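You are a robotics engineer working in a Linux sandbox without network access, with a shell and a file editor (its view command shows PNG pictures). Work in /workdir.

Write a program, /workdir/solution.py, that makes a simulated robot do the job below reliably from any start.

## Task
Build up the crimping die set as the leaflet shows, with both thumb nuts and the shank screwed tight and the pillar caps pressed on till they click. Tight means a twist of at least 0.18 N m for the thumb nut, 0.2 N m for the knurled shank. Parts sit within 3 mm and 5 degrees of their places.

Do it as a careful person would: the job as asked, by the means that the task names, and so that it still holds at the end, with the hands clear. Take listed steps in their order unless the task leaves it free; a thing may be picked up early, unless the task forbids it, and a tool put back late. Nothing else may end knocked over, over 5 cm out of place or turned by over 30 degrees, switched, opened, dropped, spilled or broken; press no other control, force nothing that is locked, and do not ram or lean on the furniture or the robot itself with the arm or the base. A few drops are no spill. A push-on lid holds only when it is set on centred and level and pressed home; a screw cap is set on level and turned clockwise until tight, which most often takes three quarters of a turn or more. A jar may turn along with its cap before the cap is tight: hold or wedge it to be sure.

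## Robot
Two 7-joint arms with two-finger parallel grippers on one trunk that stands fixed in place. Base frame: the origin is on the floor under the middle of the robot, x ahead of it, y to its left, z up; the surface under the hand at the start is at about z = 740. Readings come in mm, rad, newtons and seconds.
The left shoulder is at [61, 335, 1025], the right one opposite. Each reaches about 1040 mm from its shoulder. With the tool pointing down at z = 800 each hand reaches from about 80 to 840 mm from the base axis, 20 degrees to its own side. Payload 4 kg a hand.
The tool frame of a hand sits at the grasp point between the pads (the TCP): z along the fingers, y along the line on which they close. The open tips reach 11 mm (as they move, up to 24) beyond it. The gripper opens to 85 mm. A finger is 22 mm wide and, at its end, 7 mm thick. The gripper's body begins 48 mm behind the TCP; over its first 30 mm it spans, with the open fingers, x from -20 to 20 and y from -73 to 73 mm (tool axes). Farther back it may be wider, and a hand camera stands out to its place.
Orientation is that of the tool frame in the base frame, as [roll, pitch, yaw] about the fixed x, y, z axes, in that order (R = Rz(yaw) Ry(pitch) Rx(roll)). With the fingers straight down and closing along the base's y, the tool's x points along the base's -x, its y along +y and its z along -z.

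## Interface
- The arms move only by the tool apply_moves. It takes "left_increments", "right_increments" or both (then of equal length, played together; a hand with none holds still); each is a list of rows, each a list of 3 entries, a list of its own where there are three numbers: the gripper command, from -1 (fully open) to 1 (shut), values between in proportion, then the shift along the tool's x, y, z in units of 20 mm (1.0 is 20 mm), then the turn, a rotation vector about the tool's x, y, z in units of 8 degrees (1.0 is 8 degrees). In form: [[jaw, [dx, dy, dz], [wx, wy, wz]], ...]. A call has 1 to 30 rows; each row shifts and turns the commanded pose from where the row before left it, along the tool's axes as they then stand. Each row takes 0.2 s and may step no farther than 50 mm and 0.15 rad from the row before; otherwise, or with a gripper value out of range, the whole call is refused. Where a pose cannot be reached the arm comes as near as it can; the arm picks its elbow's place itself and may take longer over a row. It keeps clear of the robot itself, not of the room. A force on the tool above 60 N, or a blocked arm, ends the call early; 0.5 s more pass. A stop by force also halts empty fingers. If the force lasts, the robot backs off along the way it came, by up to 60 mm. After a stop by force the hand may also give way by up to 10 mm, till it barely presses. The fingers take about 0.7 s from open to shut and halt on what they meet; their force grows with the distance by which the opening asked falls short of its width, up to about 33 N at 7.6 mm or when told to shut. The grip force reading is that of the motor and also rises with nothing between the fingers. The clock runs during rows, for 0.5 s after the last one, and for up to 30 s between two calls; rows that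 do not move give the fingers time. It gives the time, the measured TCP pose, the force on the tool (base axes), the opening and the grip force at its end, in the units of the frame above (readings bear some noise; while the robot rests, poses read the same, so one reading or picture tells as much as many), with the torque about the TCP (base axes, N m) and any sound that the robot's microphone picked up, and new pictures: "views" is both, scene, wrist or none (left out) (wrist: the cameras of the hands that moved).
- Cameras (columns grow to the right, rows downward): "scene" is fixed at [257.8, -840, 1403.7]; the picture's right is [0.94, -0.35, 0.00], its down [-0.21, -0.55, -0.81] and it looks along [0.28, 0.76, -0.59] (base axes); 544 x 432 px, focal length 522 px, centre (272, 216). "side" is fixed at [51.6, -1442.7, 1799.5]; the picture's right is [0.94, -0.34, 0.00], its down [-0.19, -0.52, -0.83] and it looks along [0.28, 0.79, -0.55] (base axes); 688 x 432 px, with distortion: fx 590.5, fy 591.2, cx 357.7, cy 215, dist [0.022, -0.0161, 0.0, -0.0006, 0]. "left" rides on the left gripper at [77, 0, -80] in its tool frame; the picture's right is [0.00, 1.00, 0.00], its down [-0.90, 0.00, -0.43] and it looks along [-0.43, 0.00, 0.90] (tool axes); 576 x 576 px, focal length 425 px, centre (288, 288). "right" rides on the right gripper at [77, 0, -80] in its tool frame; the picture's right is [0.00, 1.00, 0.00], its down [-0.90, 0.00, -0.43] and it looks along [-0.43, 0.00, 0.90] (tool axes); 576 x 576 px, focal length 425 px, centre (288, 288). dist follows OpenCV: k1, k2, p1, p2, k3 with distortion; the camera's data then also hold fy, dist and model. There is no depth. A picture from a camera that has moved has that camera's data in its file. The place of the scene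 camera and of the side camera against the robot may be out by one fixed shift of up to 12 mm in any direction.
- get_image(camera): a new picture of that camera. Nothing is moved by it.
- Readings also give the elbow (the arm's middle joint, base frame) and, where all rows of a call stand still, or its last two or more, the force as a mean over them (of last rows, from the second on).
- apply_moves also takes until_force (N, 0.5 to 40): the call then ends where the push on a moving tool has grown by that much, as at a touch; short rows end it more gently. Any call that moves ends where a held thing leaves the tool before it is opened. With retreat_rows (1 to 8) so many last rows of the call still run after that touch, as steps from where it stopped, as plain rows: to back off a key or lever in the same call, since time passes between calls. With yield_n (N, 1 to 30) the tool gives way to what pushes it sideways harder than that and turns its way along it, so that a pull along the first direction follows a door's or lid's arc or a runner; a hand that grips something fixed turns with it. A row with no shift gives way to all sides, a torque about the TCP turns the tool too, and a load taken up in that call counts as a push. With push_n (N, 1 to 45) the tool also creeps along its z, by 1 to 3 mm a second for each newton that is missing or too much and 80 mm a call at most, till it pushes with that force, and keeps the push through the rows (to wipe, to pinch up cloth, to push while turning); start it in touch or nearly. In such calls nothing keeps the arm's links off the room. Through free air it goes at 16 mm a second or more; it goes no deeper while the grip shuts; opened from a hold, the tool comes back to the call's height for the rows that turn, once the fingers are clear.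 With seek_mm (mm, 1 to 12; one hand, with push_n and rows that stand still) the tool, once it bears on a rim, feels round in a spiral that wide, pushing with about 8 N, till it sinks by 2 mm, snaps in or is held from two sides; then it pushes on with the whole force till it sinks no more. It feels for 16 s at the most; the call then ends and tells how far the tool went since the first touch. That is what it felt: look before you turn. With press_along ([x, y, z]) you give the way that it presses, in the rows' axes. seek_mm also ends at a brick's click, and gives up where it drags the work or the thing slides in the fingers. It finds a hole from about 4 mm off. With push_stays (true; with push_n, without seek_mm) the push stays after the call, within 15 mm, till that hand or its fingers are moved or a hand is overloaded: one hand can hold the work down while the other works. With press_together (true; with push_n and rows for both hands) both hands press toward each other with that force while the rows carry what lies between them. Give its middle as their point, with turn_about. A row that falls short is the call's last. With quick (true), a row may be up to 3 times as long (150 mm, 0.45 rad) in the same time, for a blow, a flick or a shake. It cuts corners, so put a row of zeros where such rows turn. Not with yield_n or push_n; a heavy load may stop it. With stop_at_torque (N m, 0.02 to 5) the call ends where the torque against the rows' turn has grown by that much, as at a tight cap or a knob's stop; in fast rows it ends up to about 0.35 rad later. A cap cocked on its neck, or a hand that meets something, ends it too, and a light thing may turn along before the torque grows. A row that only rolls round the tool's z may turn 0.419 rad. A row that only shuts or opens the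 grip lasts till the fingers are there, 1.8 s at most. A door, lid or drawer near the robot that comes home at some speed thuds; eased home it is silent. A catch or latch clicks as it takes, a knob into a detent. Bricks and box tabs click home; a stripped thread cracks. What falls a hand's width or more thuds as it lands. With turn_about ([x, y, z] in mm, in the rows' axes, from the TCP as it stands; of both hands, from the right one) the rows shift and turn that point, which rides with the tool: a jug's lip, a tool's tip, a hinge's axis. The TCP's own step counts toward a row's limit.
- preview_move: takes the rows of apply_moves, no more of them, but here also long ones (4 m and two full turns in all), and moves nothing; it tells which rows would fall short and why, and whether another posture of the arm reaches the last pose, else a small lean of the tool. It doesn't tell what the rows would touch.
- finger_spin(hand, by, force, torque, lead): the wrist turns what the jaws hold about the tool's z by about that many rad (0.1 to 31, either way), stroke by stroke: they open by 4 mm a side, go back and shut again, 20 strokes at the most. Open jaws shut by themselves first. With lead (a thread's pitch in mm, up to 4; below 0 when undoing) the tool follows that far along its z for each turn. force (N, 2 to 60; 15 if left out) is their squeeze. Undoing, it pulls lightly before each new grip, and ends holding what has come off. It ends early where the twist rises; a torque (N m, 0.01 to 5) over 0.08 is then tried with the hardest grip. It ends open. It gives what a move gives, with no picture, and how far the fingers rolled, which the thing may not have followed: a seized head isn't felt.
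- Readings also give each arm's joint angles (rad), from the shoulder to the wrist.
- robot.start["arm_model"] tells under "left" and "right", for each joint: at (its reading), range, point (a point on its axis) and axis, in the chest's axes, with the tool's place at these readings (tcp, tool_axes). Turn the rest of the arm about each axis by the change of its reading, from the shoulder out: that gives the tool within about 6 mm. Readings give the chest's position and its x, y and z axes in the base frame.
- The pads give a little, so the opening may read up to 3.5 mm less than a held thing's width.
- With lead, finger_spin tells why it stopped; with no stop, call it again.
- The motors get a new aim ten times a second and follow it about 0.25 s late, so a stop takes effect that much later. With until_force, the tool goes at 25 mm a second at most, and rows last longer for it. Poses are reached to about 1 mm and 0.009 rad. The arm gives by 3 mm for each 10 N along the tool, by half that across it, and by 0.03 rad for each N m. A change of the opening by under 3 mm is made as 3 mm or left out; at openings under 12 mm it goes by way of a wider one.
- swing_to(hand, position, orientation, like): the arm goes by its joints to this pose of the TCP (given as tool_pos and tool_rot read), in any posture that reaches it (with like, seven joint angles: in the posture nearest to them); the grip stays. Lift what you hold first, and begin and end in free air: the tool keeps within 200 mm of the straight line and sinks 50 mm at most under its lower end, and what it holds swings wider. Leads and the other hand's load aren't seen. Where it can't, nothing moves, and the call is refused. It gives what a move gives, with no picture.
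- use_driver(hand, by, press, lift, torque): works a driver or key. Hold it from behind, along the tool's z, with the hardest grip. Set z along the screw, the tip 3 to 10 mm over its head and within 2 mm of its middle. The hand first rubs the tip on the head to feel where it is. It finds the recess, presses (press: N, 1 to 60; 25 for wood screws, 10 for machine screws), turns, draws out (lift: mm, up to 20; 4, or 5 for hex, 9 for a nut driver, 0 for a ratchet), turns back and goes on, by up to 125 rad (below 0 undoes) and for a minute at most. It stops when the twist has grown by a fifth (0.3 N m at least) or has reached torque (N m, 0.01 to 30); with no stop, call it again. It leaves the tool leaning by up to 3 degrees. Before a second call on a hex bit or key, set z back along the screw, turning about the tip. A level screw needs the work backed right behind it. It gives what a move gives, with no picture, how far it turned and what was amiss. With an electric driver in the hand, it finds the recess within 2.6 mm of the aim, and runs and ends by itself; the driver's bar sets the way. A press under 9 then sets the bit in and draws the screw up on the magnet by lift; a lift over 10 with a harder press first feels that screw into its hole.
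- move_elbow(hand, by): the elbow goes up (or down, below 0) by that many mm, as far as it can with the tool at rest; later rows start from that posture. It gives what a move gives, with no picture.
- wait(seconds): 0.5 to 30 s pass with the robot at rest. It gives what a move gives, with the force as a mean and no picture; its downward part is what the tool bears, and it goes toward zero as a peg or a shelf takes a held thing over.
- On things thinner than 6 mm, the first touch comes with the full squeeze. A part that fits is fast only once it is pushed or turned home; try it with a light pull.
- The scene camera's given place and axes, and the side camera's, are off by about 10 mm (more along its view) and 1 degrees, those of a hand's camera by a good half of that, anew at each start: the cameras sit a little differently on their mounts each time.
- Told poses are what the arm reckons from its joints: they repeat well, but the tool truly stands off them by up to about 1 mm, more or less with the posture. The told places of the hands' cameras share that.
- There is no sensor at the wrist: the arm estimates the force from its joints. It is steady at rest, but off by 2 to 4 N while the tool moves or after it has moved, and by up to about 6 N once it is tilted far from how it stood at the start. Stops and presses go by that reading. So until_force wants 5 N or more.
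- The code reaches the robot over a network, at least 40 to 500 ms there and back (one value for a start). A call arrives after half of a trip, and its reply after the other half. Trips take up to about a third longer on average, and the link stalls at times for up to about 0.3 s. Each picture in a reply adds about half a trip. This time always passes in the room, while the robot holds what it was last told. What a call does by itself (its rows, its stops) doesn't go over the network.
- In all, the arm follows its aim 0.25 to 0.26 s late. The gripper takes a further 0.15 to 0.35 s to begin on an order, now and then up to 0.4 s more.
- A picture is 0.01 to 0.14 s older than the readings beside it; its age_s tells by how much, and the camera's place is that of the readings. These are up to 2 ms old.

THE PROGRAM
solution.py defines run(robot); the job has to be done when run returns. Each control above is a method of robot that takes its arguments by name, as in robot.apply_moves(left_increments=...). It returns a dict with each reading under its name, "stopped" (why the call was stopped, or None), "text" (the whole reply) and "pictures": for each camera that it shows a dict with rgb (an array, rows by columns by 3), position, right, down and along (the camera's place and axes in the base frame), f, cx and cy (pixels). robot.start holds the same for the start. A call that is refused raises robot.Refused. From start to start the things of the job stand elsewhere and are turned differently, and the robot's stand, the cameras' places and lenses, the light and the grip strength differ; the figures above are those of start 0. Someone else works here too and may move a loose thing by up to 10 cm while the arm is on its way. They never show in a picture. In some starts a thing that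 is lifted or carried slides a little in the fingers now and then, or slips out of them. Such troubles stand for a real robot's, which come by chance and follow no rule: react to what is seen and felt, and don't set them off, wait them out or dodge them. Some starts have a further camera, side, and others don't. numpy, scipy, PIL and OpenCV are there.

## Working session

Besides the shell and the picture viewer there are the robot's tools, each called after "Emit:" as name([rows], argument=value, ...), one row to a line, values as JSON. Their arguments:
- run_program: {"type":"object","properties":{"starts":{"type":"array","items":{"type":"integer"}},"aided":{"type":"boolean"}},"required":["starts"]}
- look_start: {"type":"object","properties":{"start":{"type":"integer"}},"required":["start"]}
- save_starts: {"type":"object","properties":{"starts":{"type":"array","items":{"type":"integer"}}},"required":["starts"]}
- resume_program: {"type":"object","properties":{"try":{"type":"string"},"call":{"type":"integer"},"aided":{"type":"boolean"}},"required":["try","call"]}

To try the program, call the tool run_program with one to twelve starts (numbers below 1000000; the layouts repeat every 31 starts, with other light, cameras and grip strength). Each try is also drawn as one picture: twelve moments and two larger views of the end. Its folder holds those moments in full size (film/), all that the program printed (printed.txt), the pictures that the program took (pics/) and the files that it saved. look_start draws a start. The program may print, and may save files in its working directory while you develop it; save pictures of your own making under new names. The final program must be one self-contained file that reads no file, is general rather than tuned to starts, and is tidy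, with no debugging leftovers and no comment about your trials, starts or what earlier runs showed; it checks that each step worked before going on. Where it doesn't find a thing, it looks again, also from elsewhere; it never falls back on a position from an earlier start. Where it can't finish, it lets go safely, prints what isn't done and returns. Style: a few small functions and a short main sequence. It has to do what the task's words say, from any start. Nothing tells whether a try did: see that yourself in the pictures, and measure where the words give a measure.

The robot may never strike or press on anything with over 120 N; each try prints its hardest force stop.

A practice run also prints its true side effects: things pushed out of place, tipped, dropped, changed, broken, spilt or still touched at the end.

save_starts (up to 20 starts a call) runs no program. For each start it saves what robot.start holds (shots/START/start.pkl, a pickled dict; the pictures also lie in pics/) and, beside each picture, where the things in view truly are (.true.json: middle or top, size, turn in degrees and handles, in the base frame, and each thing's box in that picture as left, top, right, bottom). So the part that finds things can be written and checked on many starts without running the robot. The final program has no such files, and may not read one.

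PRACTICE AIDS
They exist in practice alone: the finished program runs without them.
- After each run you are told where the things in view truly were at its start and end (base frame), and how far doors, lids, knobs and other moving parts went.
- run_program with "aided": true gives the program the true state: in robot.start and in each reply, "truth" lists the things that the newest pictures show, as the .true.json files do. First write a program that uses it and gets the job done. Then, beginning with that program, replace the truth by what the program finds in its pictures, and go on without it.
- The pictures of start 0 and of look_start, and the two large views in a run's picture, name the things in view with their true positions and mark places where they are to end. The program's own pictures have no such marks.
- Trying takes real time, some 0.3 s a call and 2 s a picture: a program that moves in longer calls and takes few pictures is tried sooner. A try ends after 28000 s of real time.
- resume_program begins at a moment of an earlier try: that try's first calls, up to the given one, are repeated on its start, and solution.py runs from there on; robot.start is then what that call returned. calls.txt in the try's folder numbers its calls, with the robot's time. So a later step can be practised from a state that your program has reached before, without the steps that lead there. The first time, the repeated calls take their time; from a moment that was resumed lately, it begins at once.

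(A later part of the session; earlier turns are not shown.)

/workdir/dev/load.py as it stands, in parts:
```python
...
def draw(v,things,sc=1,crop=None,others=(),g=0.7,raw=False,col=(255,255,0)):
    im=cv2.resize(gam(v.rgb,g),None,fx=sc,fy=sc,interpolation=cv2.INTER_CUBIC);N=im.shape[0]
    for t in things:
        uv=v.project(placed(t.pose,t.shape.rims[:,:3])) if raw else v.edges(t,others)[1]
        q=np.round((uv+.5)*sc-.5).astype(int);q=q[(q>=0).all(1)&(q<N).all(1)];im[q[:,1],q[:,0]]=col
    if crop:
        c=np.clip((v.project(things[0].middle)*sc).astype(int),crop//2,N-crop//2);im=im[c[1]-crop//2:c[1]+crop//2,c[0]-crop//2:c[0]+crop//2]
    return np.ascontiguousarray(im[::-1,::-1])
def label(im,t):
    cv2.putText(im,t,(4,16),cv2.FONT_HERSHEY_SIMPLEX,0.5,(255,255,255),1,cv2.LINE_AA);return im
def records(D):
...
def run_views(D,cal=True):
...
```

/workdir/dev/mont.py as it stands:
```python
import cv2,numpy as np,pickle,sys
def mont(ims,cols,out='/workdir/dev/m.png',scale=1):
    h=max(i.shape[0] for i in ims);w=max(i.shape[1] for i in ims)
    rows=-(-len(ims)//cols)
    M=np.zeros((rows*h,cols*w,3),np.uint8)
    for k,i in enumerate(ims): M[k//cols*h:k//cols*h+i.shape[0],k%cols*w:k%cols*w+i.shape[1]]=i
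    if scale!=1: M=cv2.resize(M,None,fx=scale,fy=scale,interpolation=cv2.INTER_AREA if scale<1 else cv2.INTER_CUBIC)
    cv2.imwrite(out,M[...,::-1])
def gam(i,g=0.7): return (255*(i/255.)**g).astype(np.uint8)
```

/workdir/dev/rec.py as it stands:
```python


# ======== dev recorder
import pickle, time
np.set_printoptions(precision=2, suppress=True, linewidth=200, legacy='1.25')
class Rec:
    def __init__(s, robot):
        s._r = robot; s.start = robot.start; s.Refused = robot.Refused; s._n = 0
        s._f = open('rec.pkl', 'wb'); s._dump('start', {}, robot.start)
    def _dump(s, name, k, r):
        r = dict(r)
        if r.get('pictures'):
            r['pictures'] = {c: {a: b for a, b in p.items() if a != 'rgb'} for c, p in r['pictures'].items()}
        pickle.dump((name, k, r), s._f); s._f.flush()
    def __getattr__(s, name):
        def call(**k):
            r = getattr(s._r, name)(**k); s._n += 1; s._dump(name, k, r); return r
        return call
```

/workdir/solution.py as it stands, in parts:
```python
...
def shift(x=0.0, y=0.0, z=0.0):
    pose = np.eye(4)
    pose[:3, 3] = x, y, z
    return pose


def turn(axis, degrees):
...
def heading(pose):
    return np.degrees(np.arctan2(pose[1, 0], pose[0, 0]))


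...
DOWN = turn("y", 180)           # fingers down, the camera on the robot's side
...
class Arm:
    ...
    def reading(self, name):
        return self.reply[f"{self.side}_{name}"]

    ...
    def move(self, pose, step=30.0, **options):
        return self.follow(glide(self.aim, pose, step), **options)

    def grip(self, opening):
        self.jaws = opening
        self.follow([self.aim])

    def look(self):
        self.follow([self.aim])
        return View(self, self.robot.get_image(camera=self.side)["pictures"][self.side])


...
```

```bash
cd /workdir/runs/008_start0; cut -c1-260 log.txt | sed -n 2,75p
```

```text
== grooved anvil -22 left tilt 0 yaws 139 90 call 46
   above [ 0.98 -0.18  0.   -0.    0.    0.31] 0.82
   down t 83.8 w 43.2 gf 0.0 F [0.5, 1.4, 0.4] M [-0.2, 0.01, -0.06]   
   grip t 85.7 w 30.0 gf 32.5 F [0.7, 1.8, 0.3] M [-0.17, -0.1, -0.01]   
   gripped [-0.22  0.63 -0.    0.   -0.    0.01] 0.74
   inhand [-0.91  0.02  0.34 -0.09  0.   -0.  ]
   hover t 90.9 w 30.0 gf 32.3 F [-0.1, 1.7, -0.4] M [-0.15, -0.07, 0.09]   
   held [ 0.67  0.21  0.08  0.04 -1.31 -0.22] 0.79 shoe [-0.12 -0.03  0.    0.    0.   -0.  ] 0.9
   held [ 0.56  0.12 -0.15  0.02 -1.45 -0.16] 0.83 shoe [-0.11  0.16  0.    0.    0.   -0.05] 0.9
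   insert t 96.4 w 30.0 gf 33.1 F [-1.3, 4.2, 3.7] M [-0.12, -0.14, -0.02] [-0.46  0.44 -1.93  0.02 -0.01 -0.2 ]  
   open t 99.0 w 37.3 gf 0.0 F [-0.5, 1.4, 0.9] M [-0.21, -0.12, 0.03]   
   end [ 0.11  0.24 -2.34  0.04  0.25  0.01] 0.77
== grooved anvil 22 right tilt 0 yaws 89 90 call 67
   above [-0.61  0.41 -0.    0.   -0.   -0.1 ] 0.79
   down t 117.7 w 43.9 gf 0.1 F [-2.1, -0.1, -0.7] M [-0.06, -0.22, -0.03]   
   grip t 118.9 w 30.0 gf 33.1 F [-1.6, -0.7, -1.3] M [0.16, -0.1, 0.01]   
   gripped [ 0.27  0.12 -0.    0.   -0.   -0.9 ] 0.63
   inhand [-0.22 -0.15 -1.07  0.04 -0.23 -0.92]
   hover t 124.6 w 30.0 gf 33.2 F [-0.3, 0.6, -1.0] M [-0.24, 0.01, -0.13]   
   held [ 0.45 -0.19  0.19  0.01 -0.98  0.07] 0.75 shoe [-0.06  0.22 -0.    0.    0.    0.03] 0.9
   held [ 0.77  0.05  0.07  0.02 -0.47  0.05] 0.79 shoe [-0.06  0.1   0.    0.    0.    0.02] 0.91
   insert t 130.1 w 30.0 gf 33.0 F [-1.6, -0.6, 0.9] M [0.03, 0.05, 0.12] [ 0.35  0.58 -2.   -0.   -0.   -0.1 ]  
   open t 132.2 w 37.3 gf 0.1 F [-1.6, -0.7, 0.6] M [0.03, 0.03, 0.11]   
   end [ 0.35  0.35 -1.88 -0.04  0.09  1.08] 0.86
== brass strip guide 0 left tilt 0 yaws 34 90 call 89
   above [ 0.06  0.48  0.   -0.   -0.   -0.17] 0.97
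   down t 146.7 w 34.0 gf 0.1 F [0.7, 1.2, 1.9] M [-0.21, 0.01, 0.04]   
   grip t 147.9 w 20.1 gf 32.3 F [1.2, 1.7, 1.8] M [-0.29, 0.06, 0.03]   
   gripped [-0.2  -0.14 -0.   -0.    0.    0.01] 0.97
   inhand [ 0.47  0.13  1.39 -0.09  0.   -0.06]
  travel None [ 0.77  1.17  2.9  -0.11 -0.29  0.15]
   hover t 153.6 w 20.1 gf 32.7 F [-0.3, 0.6, -0.6] M [-0.15, 0.05, 0.06]   
   held [ 0.09 -0.13  0.15  0.03  0.07  0.04] 0.95 shoe [-0.21  0.36  0.    0.   -0.    0.04] 0.85
   held [ 0.17 -0.24  0.22  0.03  0.08  0.03] 0.96 shoe [-0.16  0.37  0.    0.   -0.    0.04] 0.87
   insert t 160.8 w 20.1 gf 33.0 F [1.1, 2.4, 2.0] M [-0.43, 0.07, 0.05] [-0.86  0.89 -0.2   0.11 -0.11 -0.19] stopped in row 15 (left hand): the force on the tool changed by as much as was asked; the commanded pose now lies on the row's line, as far along as 
   open t 163.0 w 28.4 gf 0.0 F [2.0, 1.7, 1.2] M [-0.28, 0.28, 0.06]   
   end [ 0.09  0.78 -0.42 -0.09 -0.17  0.09] 0.93
== thumb nut -40 right tilt 0 yaws 119 105 call 111
   above [-0.21 -0.15  0.   -0.   -0.    0.  ] 0.81
   down t 179.6 w 39.9 gf 0.1 F [-1.2, -0.4, -1.3] M [-0.05, -0.04, -0.05]   
   grip t 180.9 w 25.1 gf 33.4 F [-1.1, -0.4, -0.9] M [-0.05, -0.03, -0.04]   
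   gripped [-0.15  0.32  0.   -0.   -0.   -0.  ] 0.81
   inhand [-1.81  0.07 -0.47  0.02  0.23  0.09]
   hover t 185.5 w 25.1 gf 32.6 F [-1.2, -0.8, -1.1] M [0.04, 0.05, 0.0]   
   held [ 0.71 -0.19 -0.06 -0.02 -1.14 -0.  ] 0.95 shoe [-0.1   0.29 -0.    0.    0.    0.08] 0.71
   held [ 0.46 -0.07 -0.09 -0.02 -1.16 -0.  ] 0.95 shoe [-0.2   0.27 -0.    0.    0.    0.15] 0.68
   insert t 191.3 w 24.4 gf 33.0 F [-0.5, -1.2, 0.2] M [-0.06, 0.02, 0.05] [ 1.38 -0.03  5.9  -0.07 -0.17  0.09] stopped in row 9 (right hand): the force on the tool changed by as much as was asked; the commanded pose now lies on the row's line, as far along a
   spin t 201.2 w 37.3 gf 0.0 F [-1.7, -1.0, -2.0] M [-0.3, -0.08, -0.11] [  -1.68   -0.72    5.31    0.55   -0.48 -171.96]  {'fingers rolled': 3.002, 'strokes': 2}
clock: 201.2
left_tool_pos: [378.0, 389.2, 1059.7]
left_tool_rot: [-3.14, -0.002, -1.569]
left_force: [0.2, 1.5, 0.5]
left_mean force: [0.23, 1.56, 0.44]
left_torque: [-0.22, -0.08, 0.02]
left_width: 28.4
left_grip_force: 0.1
left_joint angles: [-1.353, 0.421, -1.609, 1.745, 0.424, 1.426, 1.244]
lef
   nut [-0.02  0.03  6.16  0.   -0.   -0.  ]
   spin t 220.2 w 37.0 gf 0.1 F [-0.6, -0.2, -1.2] M [-0.11, -0.06, -0.02] [  1.38  -1.74   5.02  -0.51   0.68 135.95]  {'fingers rolled': 3.002, 'strokes': 2}
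clock: 220.2
left_tool_pos: [378.0, 389.2, 1059.7]
left_tool_rot: [-3.14, -0.002, -1.569]
left_force: [0.0, 1.6, 0.4]
left_mean force: [0.06, 1.6, 0.4]
left_torque: [-0.24, -0.09, 0.01]
left_width: 28.4
left_grip_force: 0.0
left_joint angles: [-1.353, 0.421, -1.609, 1.745, 0.424, 1.426, 1.244]
left_
   nut [-0.06 -0.04  5.05 -0.   -0.    0.  ]
   spin t 246.5 w 38.9 gf 0.1 F [-1.0, -1.1, -1.6] M [-0.04, -0.17, -0.18] [  1.13  -1.15   5.41  -0.29   0.81 143.68]  {'fingers rolled': 3.002, 'strokes': 3}
clock: 246.5
left_tool_pos: [378.0, 389.2, 1059.7]
```

View /workdir/runs/008_start0/film.png

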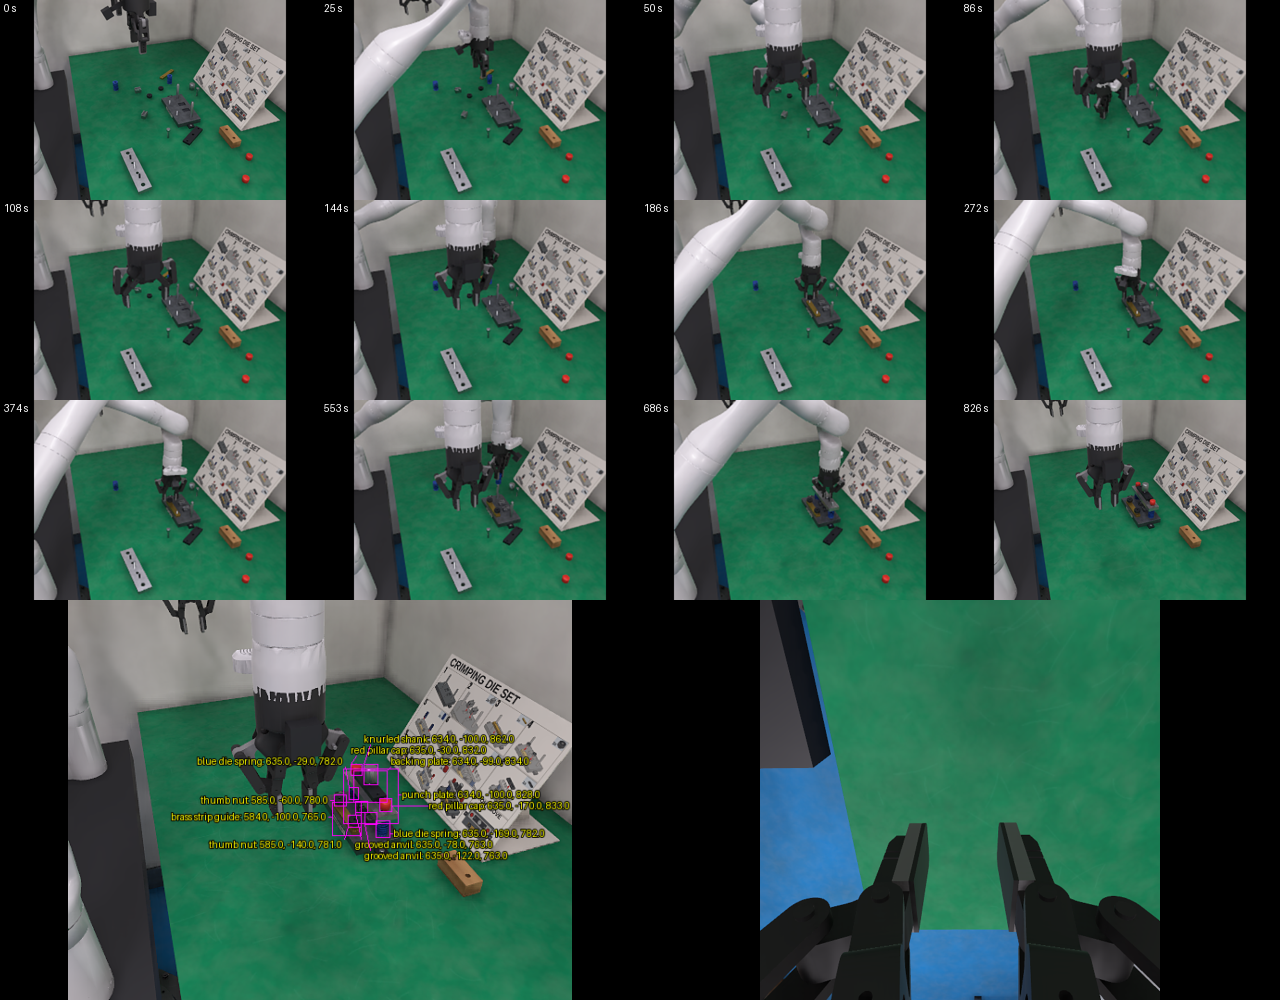

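```bash
cd /workdir/runs/008_start0; grep -v '^left\|^clock\|^lef\|^le$\|^l$' log.txt | sed -n 45,300p | grep -v 'down t\|hover t\|open t\|grip t\|above\|gripped' | sed 's/stopped in row.*/STOP/; s/  */ /g; s/fingers rolled/r/' | cut -c1-170; cd ../../dev; python3 - <<'E'
from load import *
R=records('../runs/008_start0')
ks=set()
for n,k,r in R:
    for a in r:
        if (n,a) not in ks and not a.startswith(('left_','right_','chest')): ks.add((n,a));print(n,a,str(r[a])[:150] if a not in('text','pictures','truth') else '')
print([r['text'] for n,k,r in R if n=='finger_spin'][5][-500:])
E
```

```text
 held [ 0.71 -0.19 -0.06 -0.02 -1.14 -0. ] 0.95 shoe [-0.1 0.29 -0. 0. 0. 0.08] 0.71
 held [ 0.46 -0.07 -0.09 -0.02 -1.16 -0. ] 0.95 shoe [-0.2 0.27 -0. 0. 0. 0.15] 0.68
 insert t 191.3 w 24.4 gf 33.0 F [-0.5, -1.2, 0.2] M [-0.06, 0.02, 0.05] [ 1.38 -0.03 5.9 -0.07 -0.17 0.09] STOP
 spin t 201.2 w 37.3 gf 0.0 F [-1.7, -1.0, -2.0] M [-0.3, -0.08, -0.11] [ -1.68 -0.72 5.31 0.55 -0.48 -171.96] {'r': 3.002, 'strokes': 2}
 nut [-0.02 0.03 6.16 0. -0. -0. ]
 spin t 220.2 w 37.0 gf 0.1 F [-0.6, -0.2, -1.2] M [-0.11, -0.06, -0.02] [ 1.38 -1.74 5.02 -0.51 0.68 135.95] {'r': 3.002, 'strokes': 2}
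 nut [-0.06 -0.04 5.05 -0. -0. 0. ]
 spin t 246.5 w 38.9 gf 0.1 F [-1.0, -1.1, -1.6] M [-0.04, -0.17, -0.18] [ 1.13 -1.15 5.41 -0.29 0.81 143.68] {'r': 3.002, 'strokes': 3}
 nut [-0.05 -0.04 5.01 -0. -0. 0. ]
 spin t 272.3 w 38.9 gf 0.0 F [-1.0, 0.2, -0.7] M [-0.14, 0.07, -0.1] [ 1.67 -1.11 5.01 -0.22 1.02 151.36] {'r': 3.002, 'strokes': 3}
 nut [ 0.01 0.06 4.31 -0. -0. -0. ]
 spin t 297.5 w 38.9 gf 0.1 F [0.5, 0.7, -2.2] M [-0.21, 0.16, -0.03] [ 0.97 -1.11 5.22 -0.43 1.23 159.44] {'r': 3.002, 'strokes': 3}
 nut [-0.04 -0.1 3.7 -0. -0. 0. ]
 spin t 323.1 w 38.9 gf 0.0 F [-0.5, 0.7, -0.1] M [-0.27, 0.17, -0.19] [ 2.23 -0.89 4.92 -0.59 1.51 167.23] {'r': 3.002, 'strokes': 3}
 nut [-0.04 0.07 3.65 -0. -0. -0. ]
 spin t 348.6 w 38.9 gf 0.0 F [-0.5, -0.3, -0.6] M [-0.24, 0.29, -0.11] [ 1.92 -0.5 5.32 -0.54 1.78 175.13] {'r': 3.002, 'strokes': 3}
 nut [-0.05 0.06 3.01 0. -0. -0. ]
 spin t 374.2 w 38.9 gf 0.1 F [-1.1, -0.1, -1.6] M [0.1, 0.23, -0.12] [ 2. -0.04 5.54 1.47 -2.17 -176.71] {'r': 3.002, 'strokes': 3}
 nut [-0.03 0.06 2.59 0. -0. -0. ]
 end [ 0.12 -0.09 2.1 0. -0.05 0. ] 0.76
== thumb nut 40 left tilt 0 yaws 89 105 call 157
 inhand [ 0.59 0.29 0.62 -0.03 -0.11 -0.13]
 held [ 0.11 0.02 -0.27 -0.02 0.23 0. ] 0.82 shoe [-0.14 0.03 -0. 0. -0. 0.07] 0.76
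 held [ 0.24 -0.56 -0.18 -0.02 0.19 0. ] 0.82 shoe [-0.21 0.08 -0. 0. -0. 0.12] 0.78
 insert t 406.2 w 24.1 gf 32.4 F [1.1, 2.8, 1.9] M [-0.46, 0.01, 0.05] [-0.13 0.36 5.7 -0.24 0.17 -0.15] STOP
 spin t 424.4 w 37.0 gf 0.1 F [-1.0, 0.8, 0.9] M [-0.2, -0.24, -0.03] [ -0.13 0.59 5.8 -0.06 0.16 -51.84] {'r': 3.002, 'strokes': 3}
 nut [ 0.02 0. 5.35 -0. 0. -0. ]
 spin t 443.4 w 38.3 gf 0.1 F [0.8, 2.3, 1.4] M [-0.34, 0.2, -0.03] [ -0.24 -1.08 5.8 -0.09 0.11 -103.8 ] {'r': 3.002, 'strokes': 2}
 nut [ 0.02 -0.03 5.28 0. 0. 0. ]
 spin t 471.0 w 38.9 gf 0.1 F [-0.2, 2.1, -0.4] M [-0.4, 0.09, -0.13] [ 0.24 0.16 5.7 0.38 0.24 -35.91] {'r': 3.002, 'strokes': 3}
 nut [ 0.07 0.08 4.83 -0. 0. -0. ]
 spin t 490.5 w 38.3 gf 0.1 F [1.1, 2.8, 0.6] M [-0.52, 0.15, -0.18] [ -0.08 -0.47 5.6 0.12 0.32 -88.05] {'r': 3.002, 'strokes': 3}
 nut [-0.04 0.01 4.27 -0. -0. -0. ]
 spin t 523.5 w 58.4 gf 0.0 F [0.0, 2.4, -0.6] M [-0.48, -0.11, -0.01] [ 0.24 0.39 10.5 0.12 0.04 -20.04] {'r': 3.002, 'strokes': 3}
 nut [ 0.05 0.14 4. -0. 0. -0. ]
 spin t 527.5 w 0.0 gf 23.9 F [1.0, 1.1, 1.1] M [-0.21, 0.0, -0.07] [ 0.22 0.71 12.9 0.12 0.04 -20.04] the grip shut on nothing {'r': 0.0, 'strokes': 0}
 nut [ 0.01 -0. 13.83 0. -0. 0. ]
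 spin t 531.7 w 0.0 gf 26.4 F [0.7, 1.5, 0.6] M [-0.27, 0.04, 0.01] [ 0.22 0.71 12.9 0.12 0.04 -20.04] the jaws are shut, and hold nothing {'r': 0.0, 'strokes': 0}
 nut [-0.01 -0.01 13.81 0. 0. 0. ]
 spin t 535.9 w 0.0 gf 27.1 F [0.5, 1.2, 0.7] M [-0.27, -0.01, -0.01] [ 0.34 0.78 12.9 0.12 0.04 -20.04] the jaws are shut, and hold nothing {'r': 0.0, 'strokes': 0}
 nut [-0.01 -0.01 13.86 -0. -0. 0. ]
 end [ 0.04 0.05 3.51 0.02 0.03 -0. ] 0.83
== blue die spring -70 left tilt 0 yaws 121 120 call 203
 inhand [ 0.41 0.03 -0.62 -0.02 0. 0.07]
 held [ 1.24 -0.16 -0.32 -0.13 -1.68 -0.01] 0.89 shoe [-0.14 0.32 -0. 0. -0. 0.15] 0.81
 held [ 1.67 0.02 -0.36 -0.14 -1.71 -0.01] 0.9 shoe [-0.23 0.12 -0. 0. -0. 0.13] 0.82
 insert t 566.2 w 23.1 gf 32.7 F [-0.9, 3.2, 6.5] M [-0.24, 0.1, 0.04] [ 0.57 -0.49 -0.3 -0.07 0.01 0.26] 
 end [-0.22 -0.28 0.28 -0.12 -0.34 -0. ] 0.93
== blue die spring 70 right tilt 0 yaws 118 120 call 225
 travel None [ 1.56 -0.5 -2.62 -0.09 0.23 0.12]
 inhand [ 2. -0. -2.11 -0.09 -0.23 0.12]
 held [ 0.13 -0.36 0.3 0.03 0.04 0. ] 0.94 shoe [-0.25 0.12 -0. -0. 0. 0.1 ] 0.88
 held [-0.27 -0.06 0.04 -0.02 0.03 -0. ] 0.94 shoe [-0.54 0.3 -0. -0. 0. 0.09] 0.88
 insert t 605.2 w 24.8 gf 32.6 F [-1.4, -2.1, 6.8] M [-0.13, -0.07, -0.17] [-0.41 -0.6 0.19 0. 0.29 -0.46] 
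 end [-0.72 -0.68 0.1 0.08 0.12 0. ] 0.92
== punch plate 0 right tilt 0 yaws 85 90 call 248
 travel None [ 3.15 -1.63 2.89 -0.04 0.63 0.29]
 inhand [-0.54 -0.37 -0.2 0.09 0.4 0.11]
 held [-0.52 0.18 0.26 0.08 0.14 0.07] 0.93 shoe [-0. 0.21 -0. 0. 0. 0.09] 0.94
 held [-0.18 0.16 0.01 0.06 0.17 0.06] 0.93 shoe [-0. 0.3 -0. 0. 0. 0.08] 0.92
 insert t 633.7 w 43.9 gf 32.7 F [-2.8, -0.9, 3.7] M [0.13, 0.2, -0.13] [ 0.23 -0.13 0.2 0.18 -0.11 0.25] 
 end [0.62 0.12 0.23 0.05 0.17 0.31] 0.94
== curling punch -22 right tilt 0 yaws 117 120 call 269
 inhand [-0.43 -0.56 0.23 -0.32 0.11 0.09]
 held [ 0.64 -0.25 -0.08 -0.34 -0.63 0. ] 0.94 shoe [-0.29 0.22 -0. 0. -0. 0.14] 0.88
 held [ 0.37 -0.06 -0.08 -0.3 -0.64 -0.02] 0.94 shoe [-0.05 0.32 -0. 0. -0. 0.12] 0.86
 insert t 659.9 w 14.9 gf 32.7 F [-2.6, -2.3, 5.7] M [0.07, -0.03, -0.03] [ 0.4 1.17 -0.2 0.46 -0.06 0.16] 
 end [ 0.01 0.8 0.68 -0.22 -0.13 -0. ] 0.87
== curling punch 22 right tilt 10 yaws 143 120 call 290
 inhand [-0.45 -0.33 0.57 -0.2 0.03 -0.15]
 held [-0.28 -0.69 0.05 -0.26 0.67 -0.1 ] 0.75 shoe [-0.05 0.4 -0. 0. 0. 0.16] 0.87
 held [ 0.1 -0.85 0.02 -0.32 0.62 -0.14] 0.78 shoe [-0.08 0.12 -0. 0. 0. 0.13] 0.89
 insert t 685.6 w 14.9 gf 32.9 F [-2.2, -0.4, 1.2] M [-0.14, -0.23, -0.05] [-0.27 0.92 0.09 0.23 -0.29 0.07] STOP
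 end [-0.2 0.42 0.97 -0.04 -0.1 -0. ] 0.9
== backing plate 0 right tilt 0 yaws 147 90 call 311
 inhand [-0.24 0.22 0.09 -0.03 -0.11 -0.02]
 held [ 0.01 -0.56 -0.06 0.01 0.13 0.19] 0.96 shoe [ 0.06 0.19 0. 0. -0. 0.07] 0.89
 held [-0.16 -0.14 -0.36 0.03 0.01 0.33] 0.95 shoe [-0.12 0.5 -0. 0. -0. 0.19] 0.89
 insert t 711.0 w 30.0 gf 32.1 F [-0.2, -0.2, -1.2] M [-0.19, 0.19, -0.14] [ 0.28 0.56 -0.1 0.06 0.06 -0.27] STOP
 end [ 0.05 0.21 -0.05 0.02 0.37 0.08] 0.96
== knurled shank 0 left tilt 10 yaws 116 120 call 332
 inhand [-0.13 -0.27 -0.18 -0.03 -0.31 0.29]
 held [ 0.12 0.05 0.3 0.03 -0.87 0.02] 0.77 shoe [-0.2 0.2 -0. 0. 0. -0.04] 0.89
 held [ 0.41 -0.02 0.58 -0.06 -1.06 -0.03] 0.78 shoe [-0.14 0.18 -0. 0. 0. -0.03] 0.91
 insert t 740.1 w 26.7 gf 33.0 F [1.5, 0.6, 3.0] M [-0.31, 0.01, 0.01] [ 0.77 0.12 7.1 0.06 0.06 -0.28] STOP
 end [ 0.06 0.45 8.51 0.06 -0.3 0. ] 0.78
== red pillar cap -70 right tilt 0 yaws 121 90 call 354
 inhand [ 1.03 -0.26 0.91 -0.02 0.11 -0.07]
 held [ 0.53 -0.11 -0.28 -0.01 -0.84 0. ] 0.55 shoe [-0.35 0.35 -0. -0. -0. 0.41] 0.63
 held [ 0.17 -0.21 -0.13 0. -0.33 0. ] 0.5 shoe [-0.33 0.5 0. 0. 0. 0.16] 0.65
 insert t 771.6 w 21.4 gf 32.7 F [-1.2, -1.0, 0.9] M [-0.22, 0.08, -0.17] [ 0.34 -0.09 3. -0.11 0.11 0.1 ] STOP
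 press t 774.6 w 21.4 gf 33.3 F [-2.2, -1.4, 0.2] M [-0.09, -0.06, -0.19] [ 0.64 -0.33 1.8 0.01 0.11 0.1 ] STOP
 press t 777.4 w 21.4 gf 32.0 F [-11.2, -6.8, 26.1] M [-0.15, 0.22, -0.19] [ 0.48 -0.13 1.09 0.24 0.23 -0.02] 
 press t 780.2 w 21.4 gf 33.1 F [-16.8, -7.6, 42.8] M [-0.43, 0.57, -0.06] [-0.97 -0.12 -5.11 0.24 0.34 -0.02] 
 end [ 0.62 -0.26 0.95 0.02 -0.03 0. ] 0.71
== red pillar cap 70 right tilt 0 yaws 115 90 call 379
 inhand [-1.37 -0.4 0.41 0.21 0.11 0.2 ]
 held [-0.87 0.21 -0.09 -0. -0.21 0. ] 0.47 shoe [-0.35 0.38 -0. 0. 0. -0.07] 0.86
 held [-0.89 0.05 -0.14 0.01 -0.15 0.01] 0.48 shoe [-0.44 0.19 -0. 0. 0. -0.02] 0.88
 insert t 807.2 w 22.1 gf 33.0 F [-1.4, -0.1, 1.4] M [-0.16, 0.11, -0.01] [ 0.63 -0.07 3.2 -0.23 0. -0.2 ] STOP
 press t 810.1 w 22.1 gf 33.0 F [-0.5, 0.1, 0.7] M [-0.21, 0.21, -0.15] [ 0.63 0.03 3.2 -0.23 0. -0.2 ] STOP
 press t 813.1 w 22.1 gf 32.6 F [-8.6, -1.5, 25.3] M [-0.29, 0.14, -0.09] [ 0.22 0.38 -0.1 0.3 0.23 -0.08] 
 press t 815.9 w 22.1 gf 32.9 F [-14.6, -5.6, 46.4] M [-0.18, 0.57, 0.03] [-0.08 0.08 -5.4 0.3 0.23 -0.08] 
 end [ 0.78 -0. 2.07 -0.02 -0.02 -0. ] 0.7
start stopped None
start text 
start clock 0.0
start truth 
start pictures 
start arm_model {'left': {'at': [0.10681, 0.26215, -0.4482, 1.33326, 0.11275, 1.57115, 2.59897], 'range': [[-3.05433, 3.05433], [-2.19911, 2.19911], [-3.05433, 3.0543
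apply_moves stopped None
apply_moves text 
apply_moves clock 3.0
apply_moves right joints allow a turn about the tool's z of [4.712, -1.396]
apply_moves truth 
apply_moves pictures 
apply_moves left joints allow a turn about the tool's z of [1.222, -4.712]
get_image stopped None
get_image text 
get_image taken 
get_image truth 
get_image pictures 
apply_moves stopped in row 15 (left hand) the force on the tool changed by as much as was asked; the commanded pose now lies on the row's line, as far along as the tool got
apply_moves stopped in row 9 (right hand) the force on the tool changed by as much as was asked; the commanded pose now lies on the row's line, as far along as the tool got
finger_spin stopped None
finger_spin text 
finger_spin clock 201.2
finger_spin fingers rolled 3.002
finger_spin strokes 2
finger_spin truth 
finger_spin pictures 
apply_moves stopped in row 8 (left hand) the force on the tool changed by as much as was asked; the commanded pose now lies on the row's line, as far along as the tool got
apply_moves stopped in row 22 (right hand) the force on the tool changed by as much as was asked; the commanded pose now lies on the row's line, as far along as the tool got
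apply_moves stopped in row 15 (right hand) the force on the tool changed by as much as was asked; the commanded pose now lies on the row's line, as far along as the tool got
apply_moves stopped in row 11 (right hand) the force on the tool changed by as much as was asked; the commanded pose now lies on the row's line, as far along as the tool got
apply_moves heard snap
apply_moves stopped in row 7 (right hand) the force on the tool changed by as much as was asked; the commanded pose now lies on the row's line, as far along as the tool got
]
left_elbow: [84.0, 495.0, 1410.8]
right_tool_pos: [585.1, -59.9, 805.3]
right_tool_rot: [3.125, -0.005, -2.053]
right_force: [-0.5, 0.7, -0.1]
right_mean force: [-0.39, 0.76, -0.05]
right_torque: [-0.27, 0.17, -0.19]
right_width: 38.9
right_grip_force: 0.0
right_joint angles: [0.707, 0.937, 0.489, 1.253, -0.457, 1.073, -2.218]
right_elbow: [322.9, -113.0, 1271.0]
chest position: [0.1, -0.2, 1024.8]
chest axes: [[1.0, 0.0, 0.0], [0.0, 1.0, 0.0], [0.0, 0.0, 1.0]]
fingers rolled: 3.002
strokes: 3
```

```bash
cd /workdir/dev; python3 - <<'E'
from load import *
D='../runs/008_start0'
R=records(D)
for i,(n,k,r) in enumerate(R):
    if 'heard' in r: print(i,n,r['clock'],repr(r['heard']),{a:b for a,b in k.items() if 'incr' not in a},r['text'][-120:])
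V=run_views(D)
print([v.call for v in V])
sel=[v for v in V if v.call in (57,100,122,214,258,279,321,343,364,378,389,403)]
sel=[min(V,key=lambda v:abs(v.call-c)) for c in (57,100,122,214,258,279,321,343,364,378,389,403)]
mont([label(draw(v,[]),str(v.call)) for v in sel],4,'m.png',0.75)
E
```

```text
373 apply_moves 774.6 'snap' {'until_force': 15} on the tool changed by as much as was asked; the commanded pose now lies on the row's line, as far along as the tool got
[5, 9, 12, 15, 18, 21, 24, 29, 32, 35, 38, 41, 44, 49, 53, 56, 59, 63, 67, 71, 75, 78, 81, 85, 89, 93, 97, 100, 103, 107, 111, 115, 119, 122, 125, 129, 132, 135, 138, 141, 144, 147, 150, 153, 157, 161, 165, 168, 171, 175, 178, 181, 184, 187, 190, 193, 196, 199, 203, 206, 210, 213, 216, 221, 225, 229, 233, 236, 239, 244, 248, 251, 255, 258, 261, 265, 269, 272, 276, 279, 282, 286, 290, 293, 297, 300, 303, 307, 311, 314, 318, 321, 324, 328, 332, 336, 340, 343, 346, 350, 354, 358, 362, 365, 368, 372, 379, 382, 386, 389, 392, 396, 403]
```

View /workdir/dev/m.png

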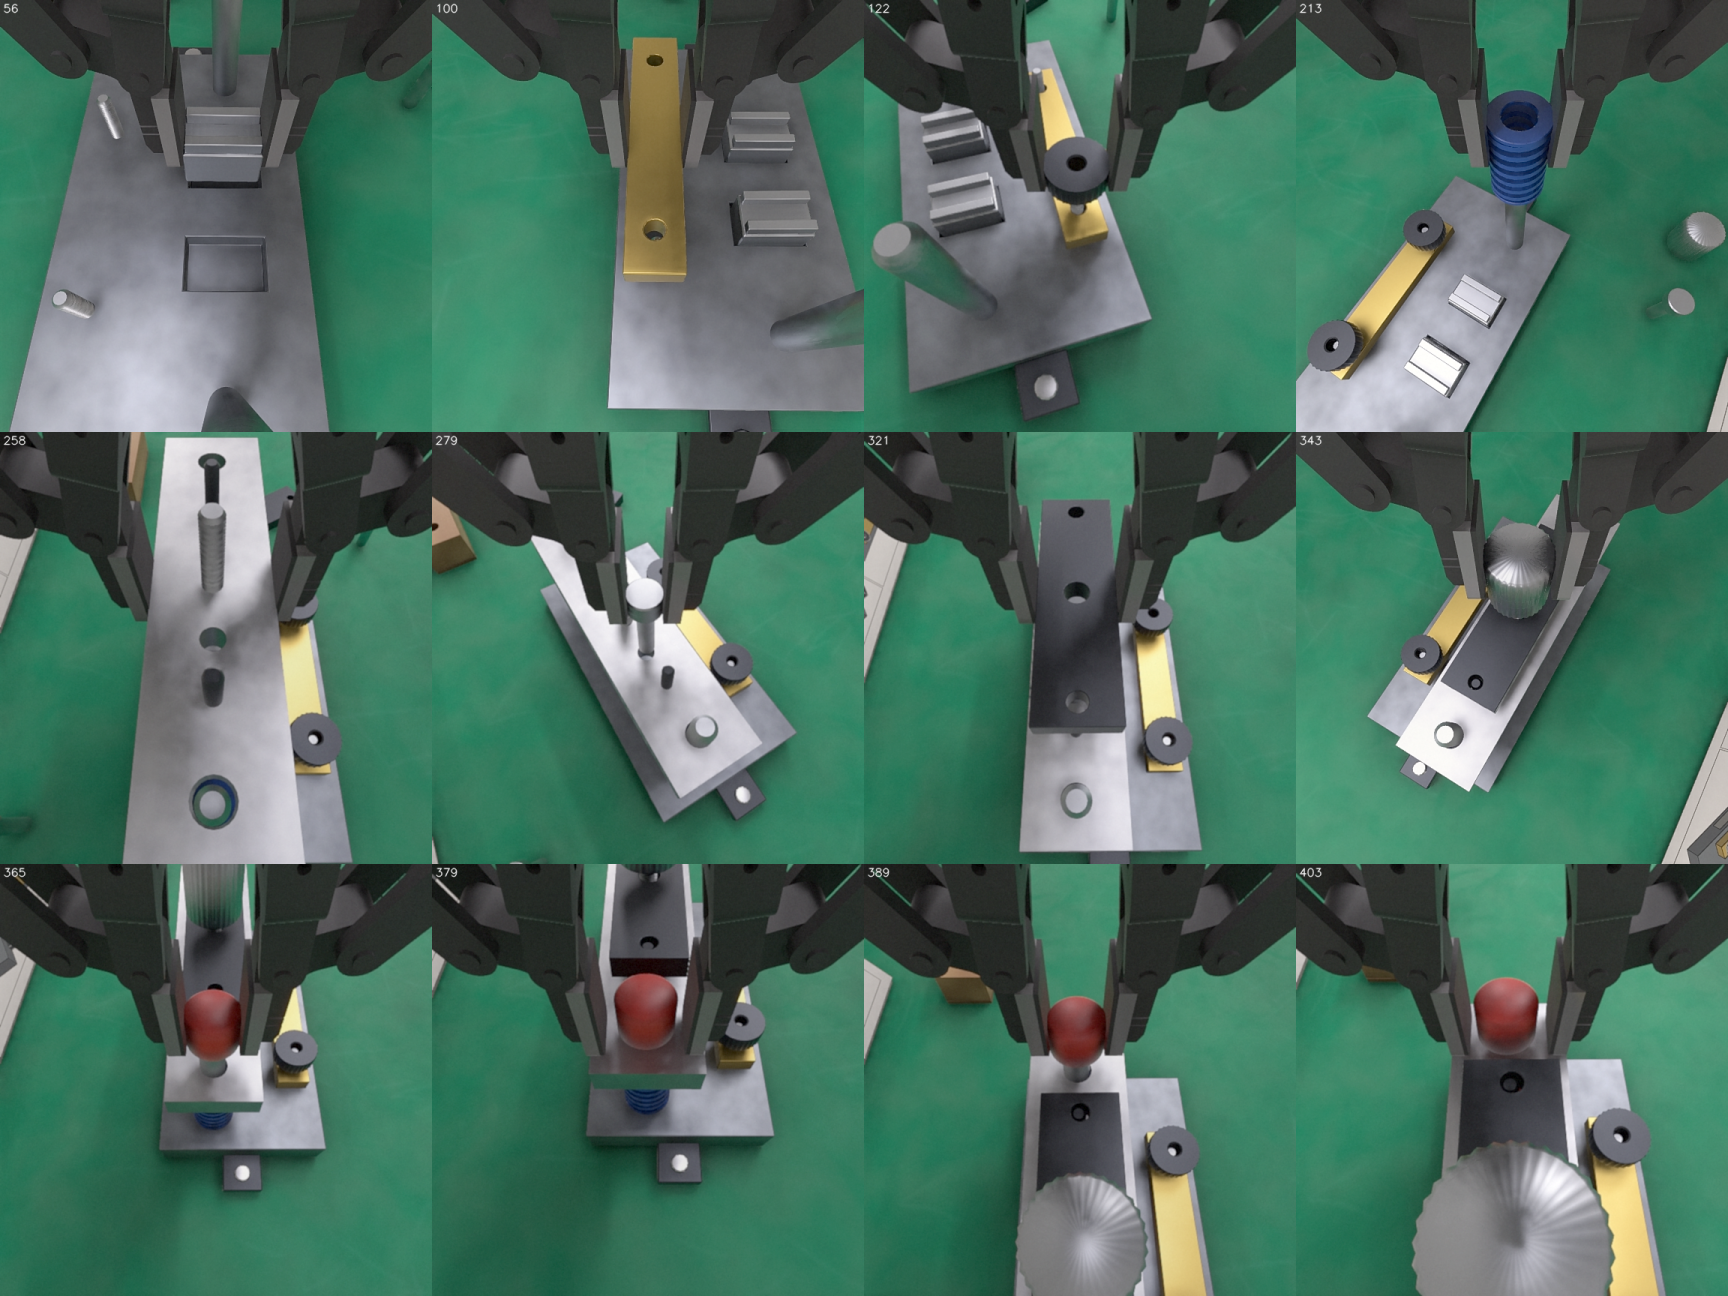

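```bash
cd /workdir/dev; sed -n 390,406p ../runs/008_start0/calls.txt | cut -c1-150; cat > xh.py <<'E'

def resumed(robot,side,jaws):
    if 'arm_model' not in robot.start: robot.start['arm_model']={s:{'point':[[60,g*330,0]]*2} for s,g in (('left',1),('right',-1))}
    a=Arm(robot,side);a.jaws=jaws;return a
def st(arm,tag):
    r=arm.reply
    print(tag,'t',r['clock'],arm.reading('tool_pos'),'yaw',round(heading(arm.pose),1),'w',arm.opening,'F',arm.reading('force'),'M',arm.reading('torque'),(r['stopped'] or '')[:90],r.get('heard',''))
E
cat > x3.py <<'E'
def run(robot):
    a=resumed(robot,'right',0);st(a,'start')
    for f in (15,20,25,30,35,40):
        a.move(shift(z=-18)@a.aim,1,until_force=f);st(a,f'press {f}')
        if a.reply.get('heard'): return
    a.grip(30);p=a.aim;a.move(shift(z=22)@p);a.grip(0)
    for f in (8,12,15,20,25,30,35,40):
        a.move(shift(z=-22)@a.aim,1,until_force=f);st(a,f'tip {f}')
        if a.reply.get('heard'): break
    a.move(shift(z=30)@a.aim)
E
cat src/*.py rec.py xh.py x3.py > ../solution.py
```

```text
390 803.1 s apply_moves
391 803.9 s apply_moves
392 804.0 s get_image
393 804.8 s apply_moves
394 807.2 s apply_moves
395 808.0 s apply_moves
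396 808.1 s get_image
397 810.1 s apply_moves
398 813.1 s apply_moves
399 815.9 s apply_moves
400 818.1 s apply_moves
401 820.1 s apply_moves
402 820.8 s apply_moves
403 820.9 s get_image
404 825.2 s apply_moves
405 826.4 s apply_moves
```

Emit:
resume_program(try="008_start0", call=395)

```text
start 0: the program ran to its end; ended at 852 s after 15 calls; force stops 1, the hardest at 61 N; side effects: none; picture: runs/009_start0/film.png
truly, at the start (base frame, mm): brass strip guide middle [682.0, 213.0, 745.0], turned 34.0 degrees; punch plate middle [349.0, -336.0, 763.0], turned -85.0 degrees; backing plate middle [601.0, -258.0, 745.0], turned 33.0 degrees; grooved anvil middle [462.0, -83.0, 751.0], turned -41.0 degrees; blue die spring middle [393.0, 166.0, 762.0], turned 107.0 degrees; curling punch middle [741.0, -21.0, 763.0], turned 37.0 degrees; grooved anvil middle [488.0, 109.0, 751.0], turned -89.0 degrees; blue die spring middle [664.0, 133.0, 762.0], turned 46.0 degrees; curling punch middle [508.0, -233.0, 763.0], turned 78.0 degrees; thumb nut middle [526.0, 46.0, 747.0], turned -179.0 degrees; red pillar cap middle [733.0, -424.0, 749.0], turned 164.0 degrees; thumb nut middle [599.0, 87.0, 747.0], turned 149.0 degrees; red pillar cap middle [666.0, -496.0, 749.0], turned 20.0 degrees; knurled shank middle [745.0, 41.0, 756.0], turned -154.0 degrees
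truly, at the end (base frame, mm): brass strip guide middle [584.0, -100.0, 765.0], turned 90.0 degrees; punch plate middle [635.0, -100.0, 828.0], turned -90.0 degrees; backing plate middle [634.0, -99.0, 834.0], turned 90.0 degrees; grooved anvil middle [635.0, -78.0, 763.0], turned -90.0 degrees; blue die spring middle [635.0, -169.0, 782.0], turned 109.0 degrees; curling punch middle [634.0, -122.0, 806.0], turned 44.0 degrees; grooved anvil middle [635.0, -122.0, 763.0], turned -89.0 degrees; blue die spring middle [635.0, -29.0, 782.0], turned 54.0 degrees; curling punch middle [634.0, -78.0, 806.0], turned 75.0 degrees; thumb nut middle [585.0, -60.0, 780.0], turned -102.0 degrees; red pillar cap middle [635.0, -30.0, 832.0], turned -163.0 degrees; thumb nut middle [585.0, -140.0, 781.0], turned 25.0 degrees; red pillar cap middle [635.0, -170.0, 832.0], turned 44.0 degrees; knurled shank middle [635.0, -100.0, 862.0], turned -151.0 degrees; crimping die set leaflet middle [888.0, -90.0, 873.0], turned -91.0 degrees
start t 808.0 [635.7, -170.8, 851.9] yaw 89.7 w 22.1 F [-1.3, 0.0, 1.0] M [-0.14, 0.09, -0.02]  
press 15 t 811.0 [635.7, -170.9, 851.9] yaw 89.7 w 22.1 F [-1.0, -0.5, 0.9] M [-0.12, 0.24, -0.04] stopped in row 12 (right hand): the force on the tool changed by as much as was asked; the 
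press 20 t 814.8 [635.7, -170.9, 851.9] yaw 89.7 w 22.1 F [-1.4, -1.2, 0.5] M [-0.24, 0.18, -0.08] stopped in row 16 (right hand): the force on the tool changed by as much as was asked; the 
press 25 t 819.1 [635.7, -170.9, 851.9] yaw 89.7 w 22.1 F [-1.6, -0.7, 0.8] M [-0.22, 0.08, -0.17] stopped in row 19 (right hand): the force on the tool changed by as much as was asked; the 
press 30 t 823.5 [635.8, -171.1, 850.9] yaw 89.8 w 22.1 F [-10.0, -4.4, 24.7] M [-0.14, 0.25, -0.1]  
press 35 t 827.9 [635.8, -170.4, 843.2] yaw 89.8 w 22.1 F [-13.6, -3.6, 39.9] M [-0.24, 0.55, 0.16]  
press 40 t 831.5 [635.8, -170.4, 843.4] yaw 89.8 w 22.1 F [-3.9, 0.0, 2.6] M [-0.12, 0.02, -0.05] stopped in row 16 (right hand): the force on the tool passed its limit at 61 N (the readin 
tip 8 t 837.2 [637.3, -170.1, 866.3] yaw 89.8 w 0.0 F [-1.0, -0.4, 0.8] M [-0.25, 0.06, -0.08] stopped in row 7 (right hand): the force on the tool changed by as much as was asked; the  
tip 12 t 839.8 [637.2, -170.1, 866.3] yaw 89.8 w 0.0 F [-0.7, -0.3, 1.0] M [-0.24, 0.16, -0.07] stopped in row 10 (right hand): the force on the tool changed by as much as was asked; the 
tip 15 t 842.6 [637.1, -170.2, 866.3] yaw 89.8 w 0.0 F [-1.8, -0.2, 1.7] M [-0.14, 0.08, -0.05] stopped in row 11 (right hand): the force on the tool changed by as much as was asked; the 
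tip 20 t 846.3 [637.2, -170.2, 866.3] yaw 89.8 w 0.0 F [-1.0, -0.3, 1.6] M [-0.15, 0.21, -0.2] stopped in row 15 (right hand): the force on the tool changed by as much as was asked; the 
tip 25 t 850.7 [638.1, -169.8, 865.1] yaw 89.8 w 0.0 F [-0.9, -1.2, 2.7] M [-0.19, 0.24, -0.17] stopped in row 18 (right hand): the held thing left the tool; the commanded pose is now th snap
```

```bash
cd /workdir/dev; cat > x3.py <<'E'
def run(robot):
    a=resumed(robot,'right',0);st(a,'start')
    M=[]
    for i in range(8):
        a.reply=robot.wait(seconds=0.5);M.append(a.reading('torque'))
    print(np.mean(M,0),np.std(M,0))
    # axis: 1.8 mm off the TCP
    axis=(a.aim@shift(1.0,0,0))[:3,3]
    base=shift(584.9,-59.9,a.aim[2,3])
    def at(y,dz): return shift(z=-dz)@base@turn('z',y)@DOWN
    dz=0
    for k in range(24):
        a.grip(31); a.move(at(-60+90+30,dz)) if k==0 and False else None
        a.move(at(-90,dz));a.grip(0);m0=a.reading('torque')[2]
        dz=min(dz+1/3,5.3)
        s=a.move(at(-210,dz),stop_at_torque=0.25)
        print(k,'yaw',round(heading(a.pose)),'M',m0,a.reading('torque')[2],'F',a.reading('force'),'w',a.opening,(s or '')[:110],a.reply.get('heard',''),a.reply['clock'])
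        if s:
            for i in range(4):
                s=a.move(base@turn('z',-8)@inv(base)@a.aim)
                M=[]
                for i in range(5):
                    h=a.reply.get('heard','');a.reply=robot.wait(seconds=0.5);M.append(a.reading('torque')[2])
                    if h: print(h)
                print('   more',round(heading(a.pose),1),M,s)
            break
    a.grip(33);M=[]
    for i in range(5):
        a.reply=robot.wait(seconds=0.5);M.append(a.reading('torque')[2])
    print(M)
    a.move(shift(z=60)@a.aim)
E
cat src/*.py rec.py xh.py x3.py > ../solution.py
```

```text
(no output)
```

Emit:
resume_program(try="008_start0", call=128)

```text
start 0: the program ran to its end; ended at 239 s after 43 calls; force stops 0; side effects: none; picture: runs/010_start0/film.png
truly, at the start (base frame, mm): brass strip guide middle [682.0, 213.0, 745.0], turned 34.0 degrees; punch plate middle [349.0, -336.0, 763.0], turned -85.0 degrees; backing plate middle [601.0, -258.0, 745.0], turned 33.0 degrees; grooved anvil middle [462.0, -83.0, 751.0], turned -41.0 degrees; blue die spring middle [393.0, 166.0, 762.0], turned 107.0 degrees; curling punch middle [741.0, -21.0, 763.0], turned 37.0 degrees; grooved anvil middle [488.0, 109.0, 751.0], turned -89.0 degrees; blue die spring middle [664.0, 133.0, 762.0], turned 46.0 degrees; curling punch middle [508.0, -233.0, 763.0], turned 78.0 degrees; thumb nut middle [526.0, 46.0, 747.0], turned -179.0 degrees; red pillar cap middle [733.0, -424.0, 749.0], turned 164.0 degrees; thumb nut middle [599.0, 87.0, 747.0], turned 149.0 degrees; red pillar cap middle [666.0, -496.0, 749.0], turned 20.0 degrees; knurled shank middle [745.0, 41.0, 756.0], turned -154.0 degrees
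truly, at the end (base frame, mm): brass strip guide middle [584.0, -100.0, 765.0], turned 90.0 degrees; punch plate middle [349.0, -336.0, 763.0], turned -85.0 degrees; backing plate middle [601.0, -258.0, 745.0], turned 33.0 degrees; grooved anvil middle [635.0, -78.0, 763.0], turned -90.0 degrees; blue die spring middle [393.0, 166.0, 762.0], turned 107.0 degrees; curling punch middle [741.0, -21.0, 763.0], turned 37.0 degrees; grooved anvil middle [635.0, -122.0, 763.0], turned -89.0 degrees; blue die spring middle [664.0, 133.0, 762.0], turned 46.0 degrees; curling punch middle [508.0, -233.0, 763.0], turned 78.0 degrees; thumb nut middle [585.0, -60.0, 783.0], turned 144.0 degrees; red pillar cap middle [733.0, -424.0, 749.0], turned 164.0 degrees; thumb nut middle [599.0, 87.0, 747.0], turned 149.0 degrees; red pillar cap middle [666.0, -496.0, 749.0], turned 20.0 degrees; knurled shank middle [745.0, 41.0, 756.0], turned -154.0 degrees; crimping die set leaflet middle [888.0, -90.0, 873.0], turned -91.0 degrees
start t 192.1 [584.3, -62.2, 806.4] yaw 75.2 w 24.4 F [-0.3, -1.2, -0.3] M [-0.03, 0.02, 0.05]  
[-0.05  0.07  0.04] [0.02 0.03 0.  ]
0 yaw 79 M -0.23 -0.15 F [-1.2, 0.8, 0.1] w 25.7 stopped in row 3 (right hand): the torque grew by the amount asked; the commanded pose is now the measured one  205.4
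   more 70.9 [-0.07, -0.08, -0.07, -0.09, -0.09] None
   more 63.0 [-0.02, -0.03, -0.04, -0.02, -0.04] None
   more 55.2 [-0.07, -0.07, -0.09, -0.09, -0.09] None
   more 47.1 [0.04, 0.03, 0.03, 0.02, 0.01] None
[0.03, 0.05, 0.03, 0.02, 0.03]
```

```bash
cd /workdir/dev; cat > x3.py <<'E'
def run(robot):
    a=resumed(robot,'right',0);st(a,'start')
    base=shift(584.9,-60.6,a.aim[2,3])
    def at(y,dz): return shift(z=-dz)@base@turn('z',y)@DOWN
    dz=0
    for k in range(24):
        a.grip(31)
        a.move(at(-90,dz));a.grip(0);M=[a.reading('torque')[2]];H=''
        for j in range(4):
            dz=min(dz+1/12,5.3)
            s=a.move(at(-120-30*j,dz));M.append(a.reading('torque')[2]);H+=str(a.reply.get('heard',''))+(s or '')
        print(k,M,'F',a.reading('force'),'w',a.opening,H)
        if k in(10,22):
            for j in range(3): a.move(at(-213-3*j,dz));a.look()
    a.grip(33)
    a.move(at(-90,dz))
    r=robot.finger_spin(hand='right',by=3.0,torque=0.25,lead=1.0);print(r['text'][r['text'].index('chest axes'):],r['right_tool_rot'],r['clock']-a.reply['clock'])
E
cat src/*.py rec.py xh.py x3.py > ../solution.py
```

```text
(no output)
```

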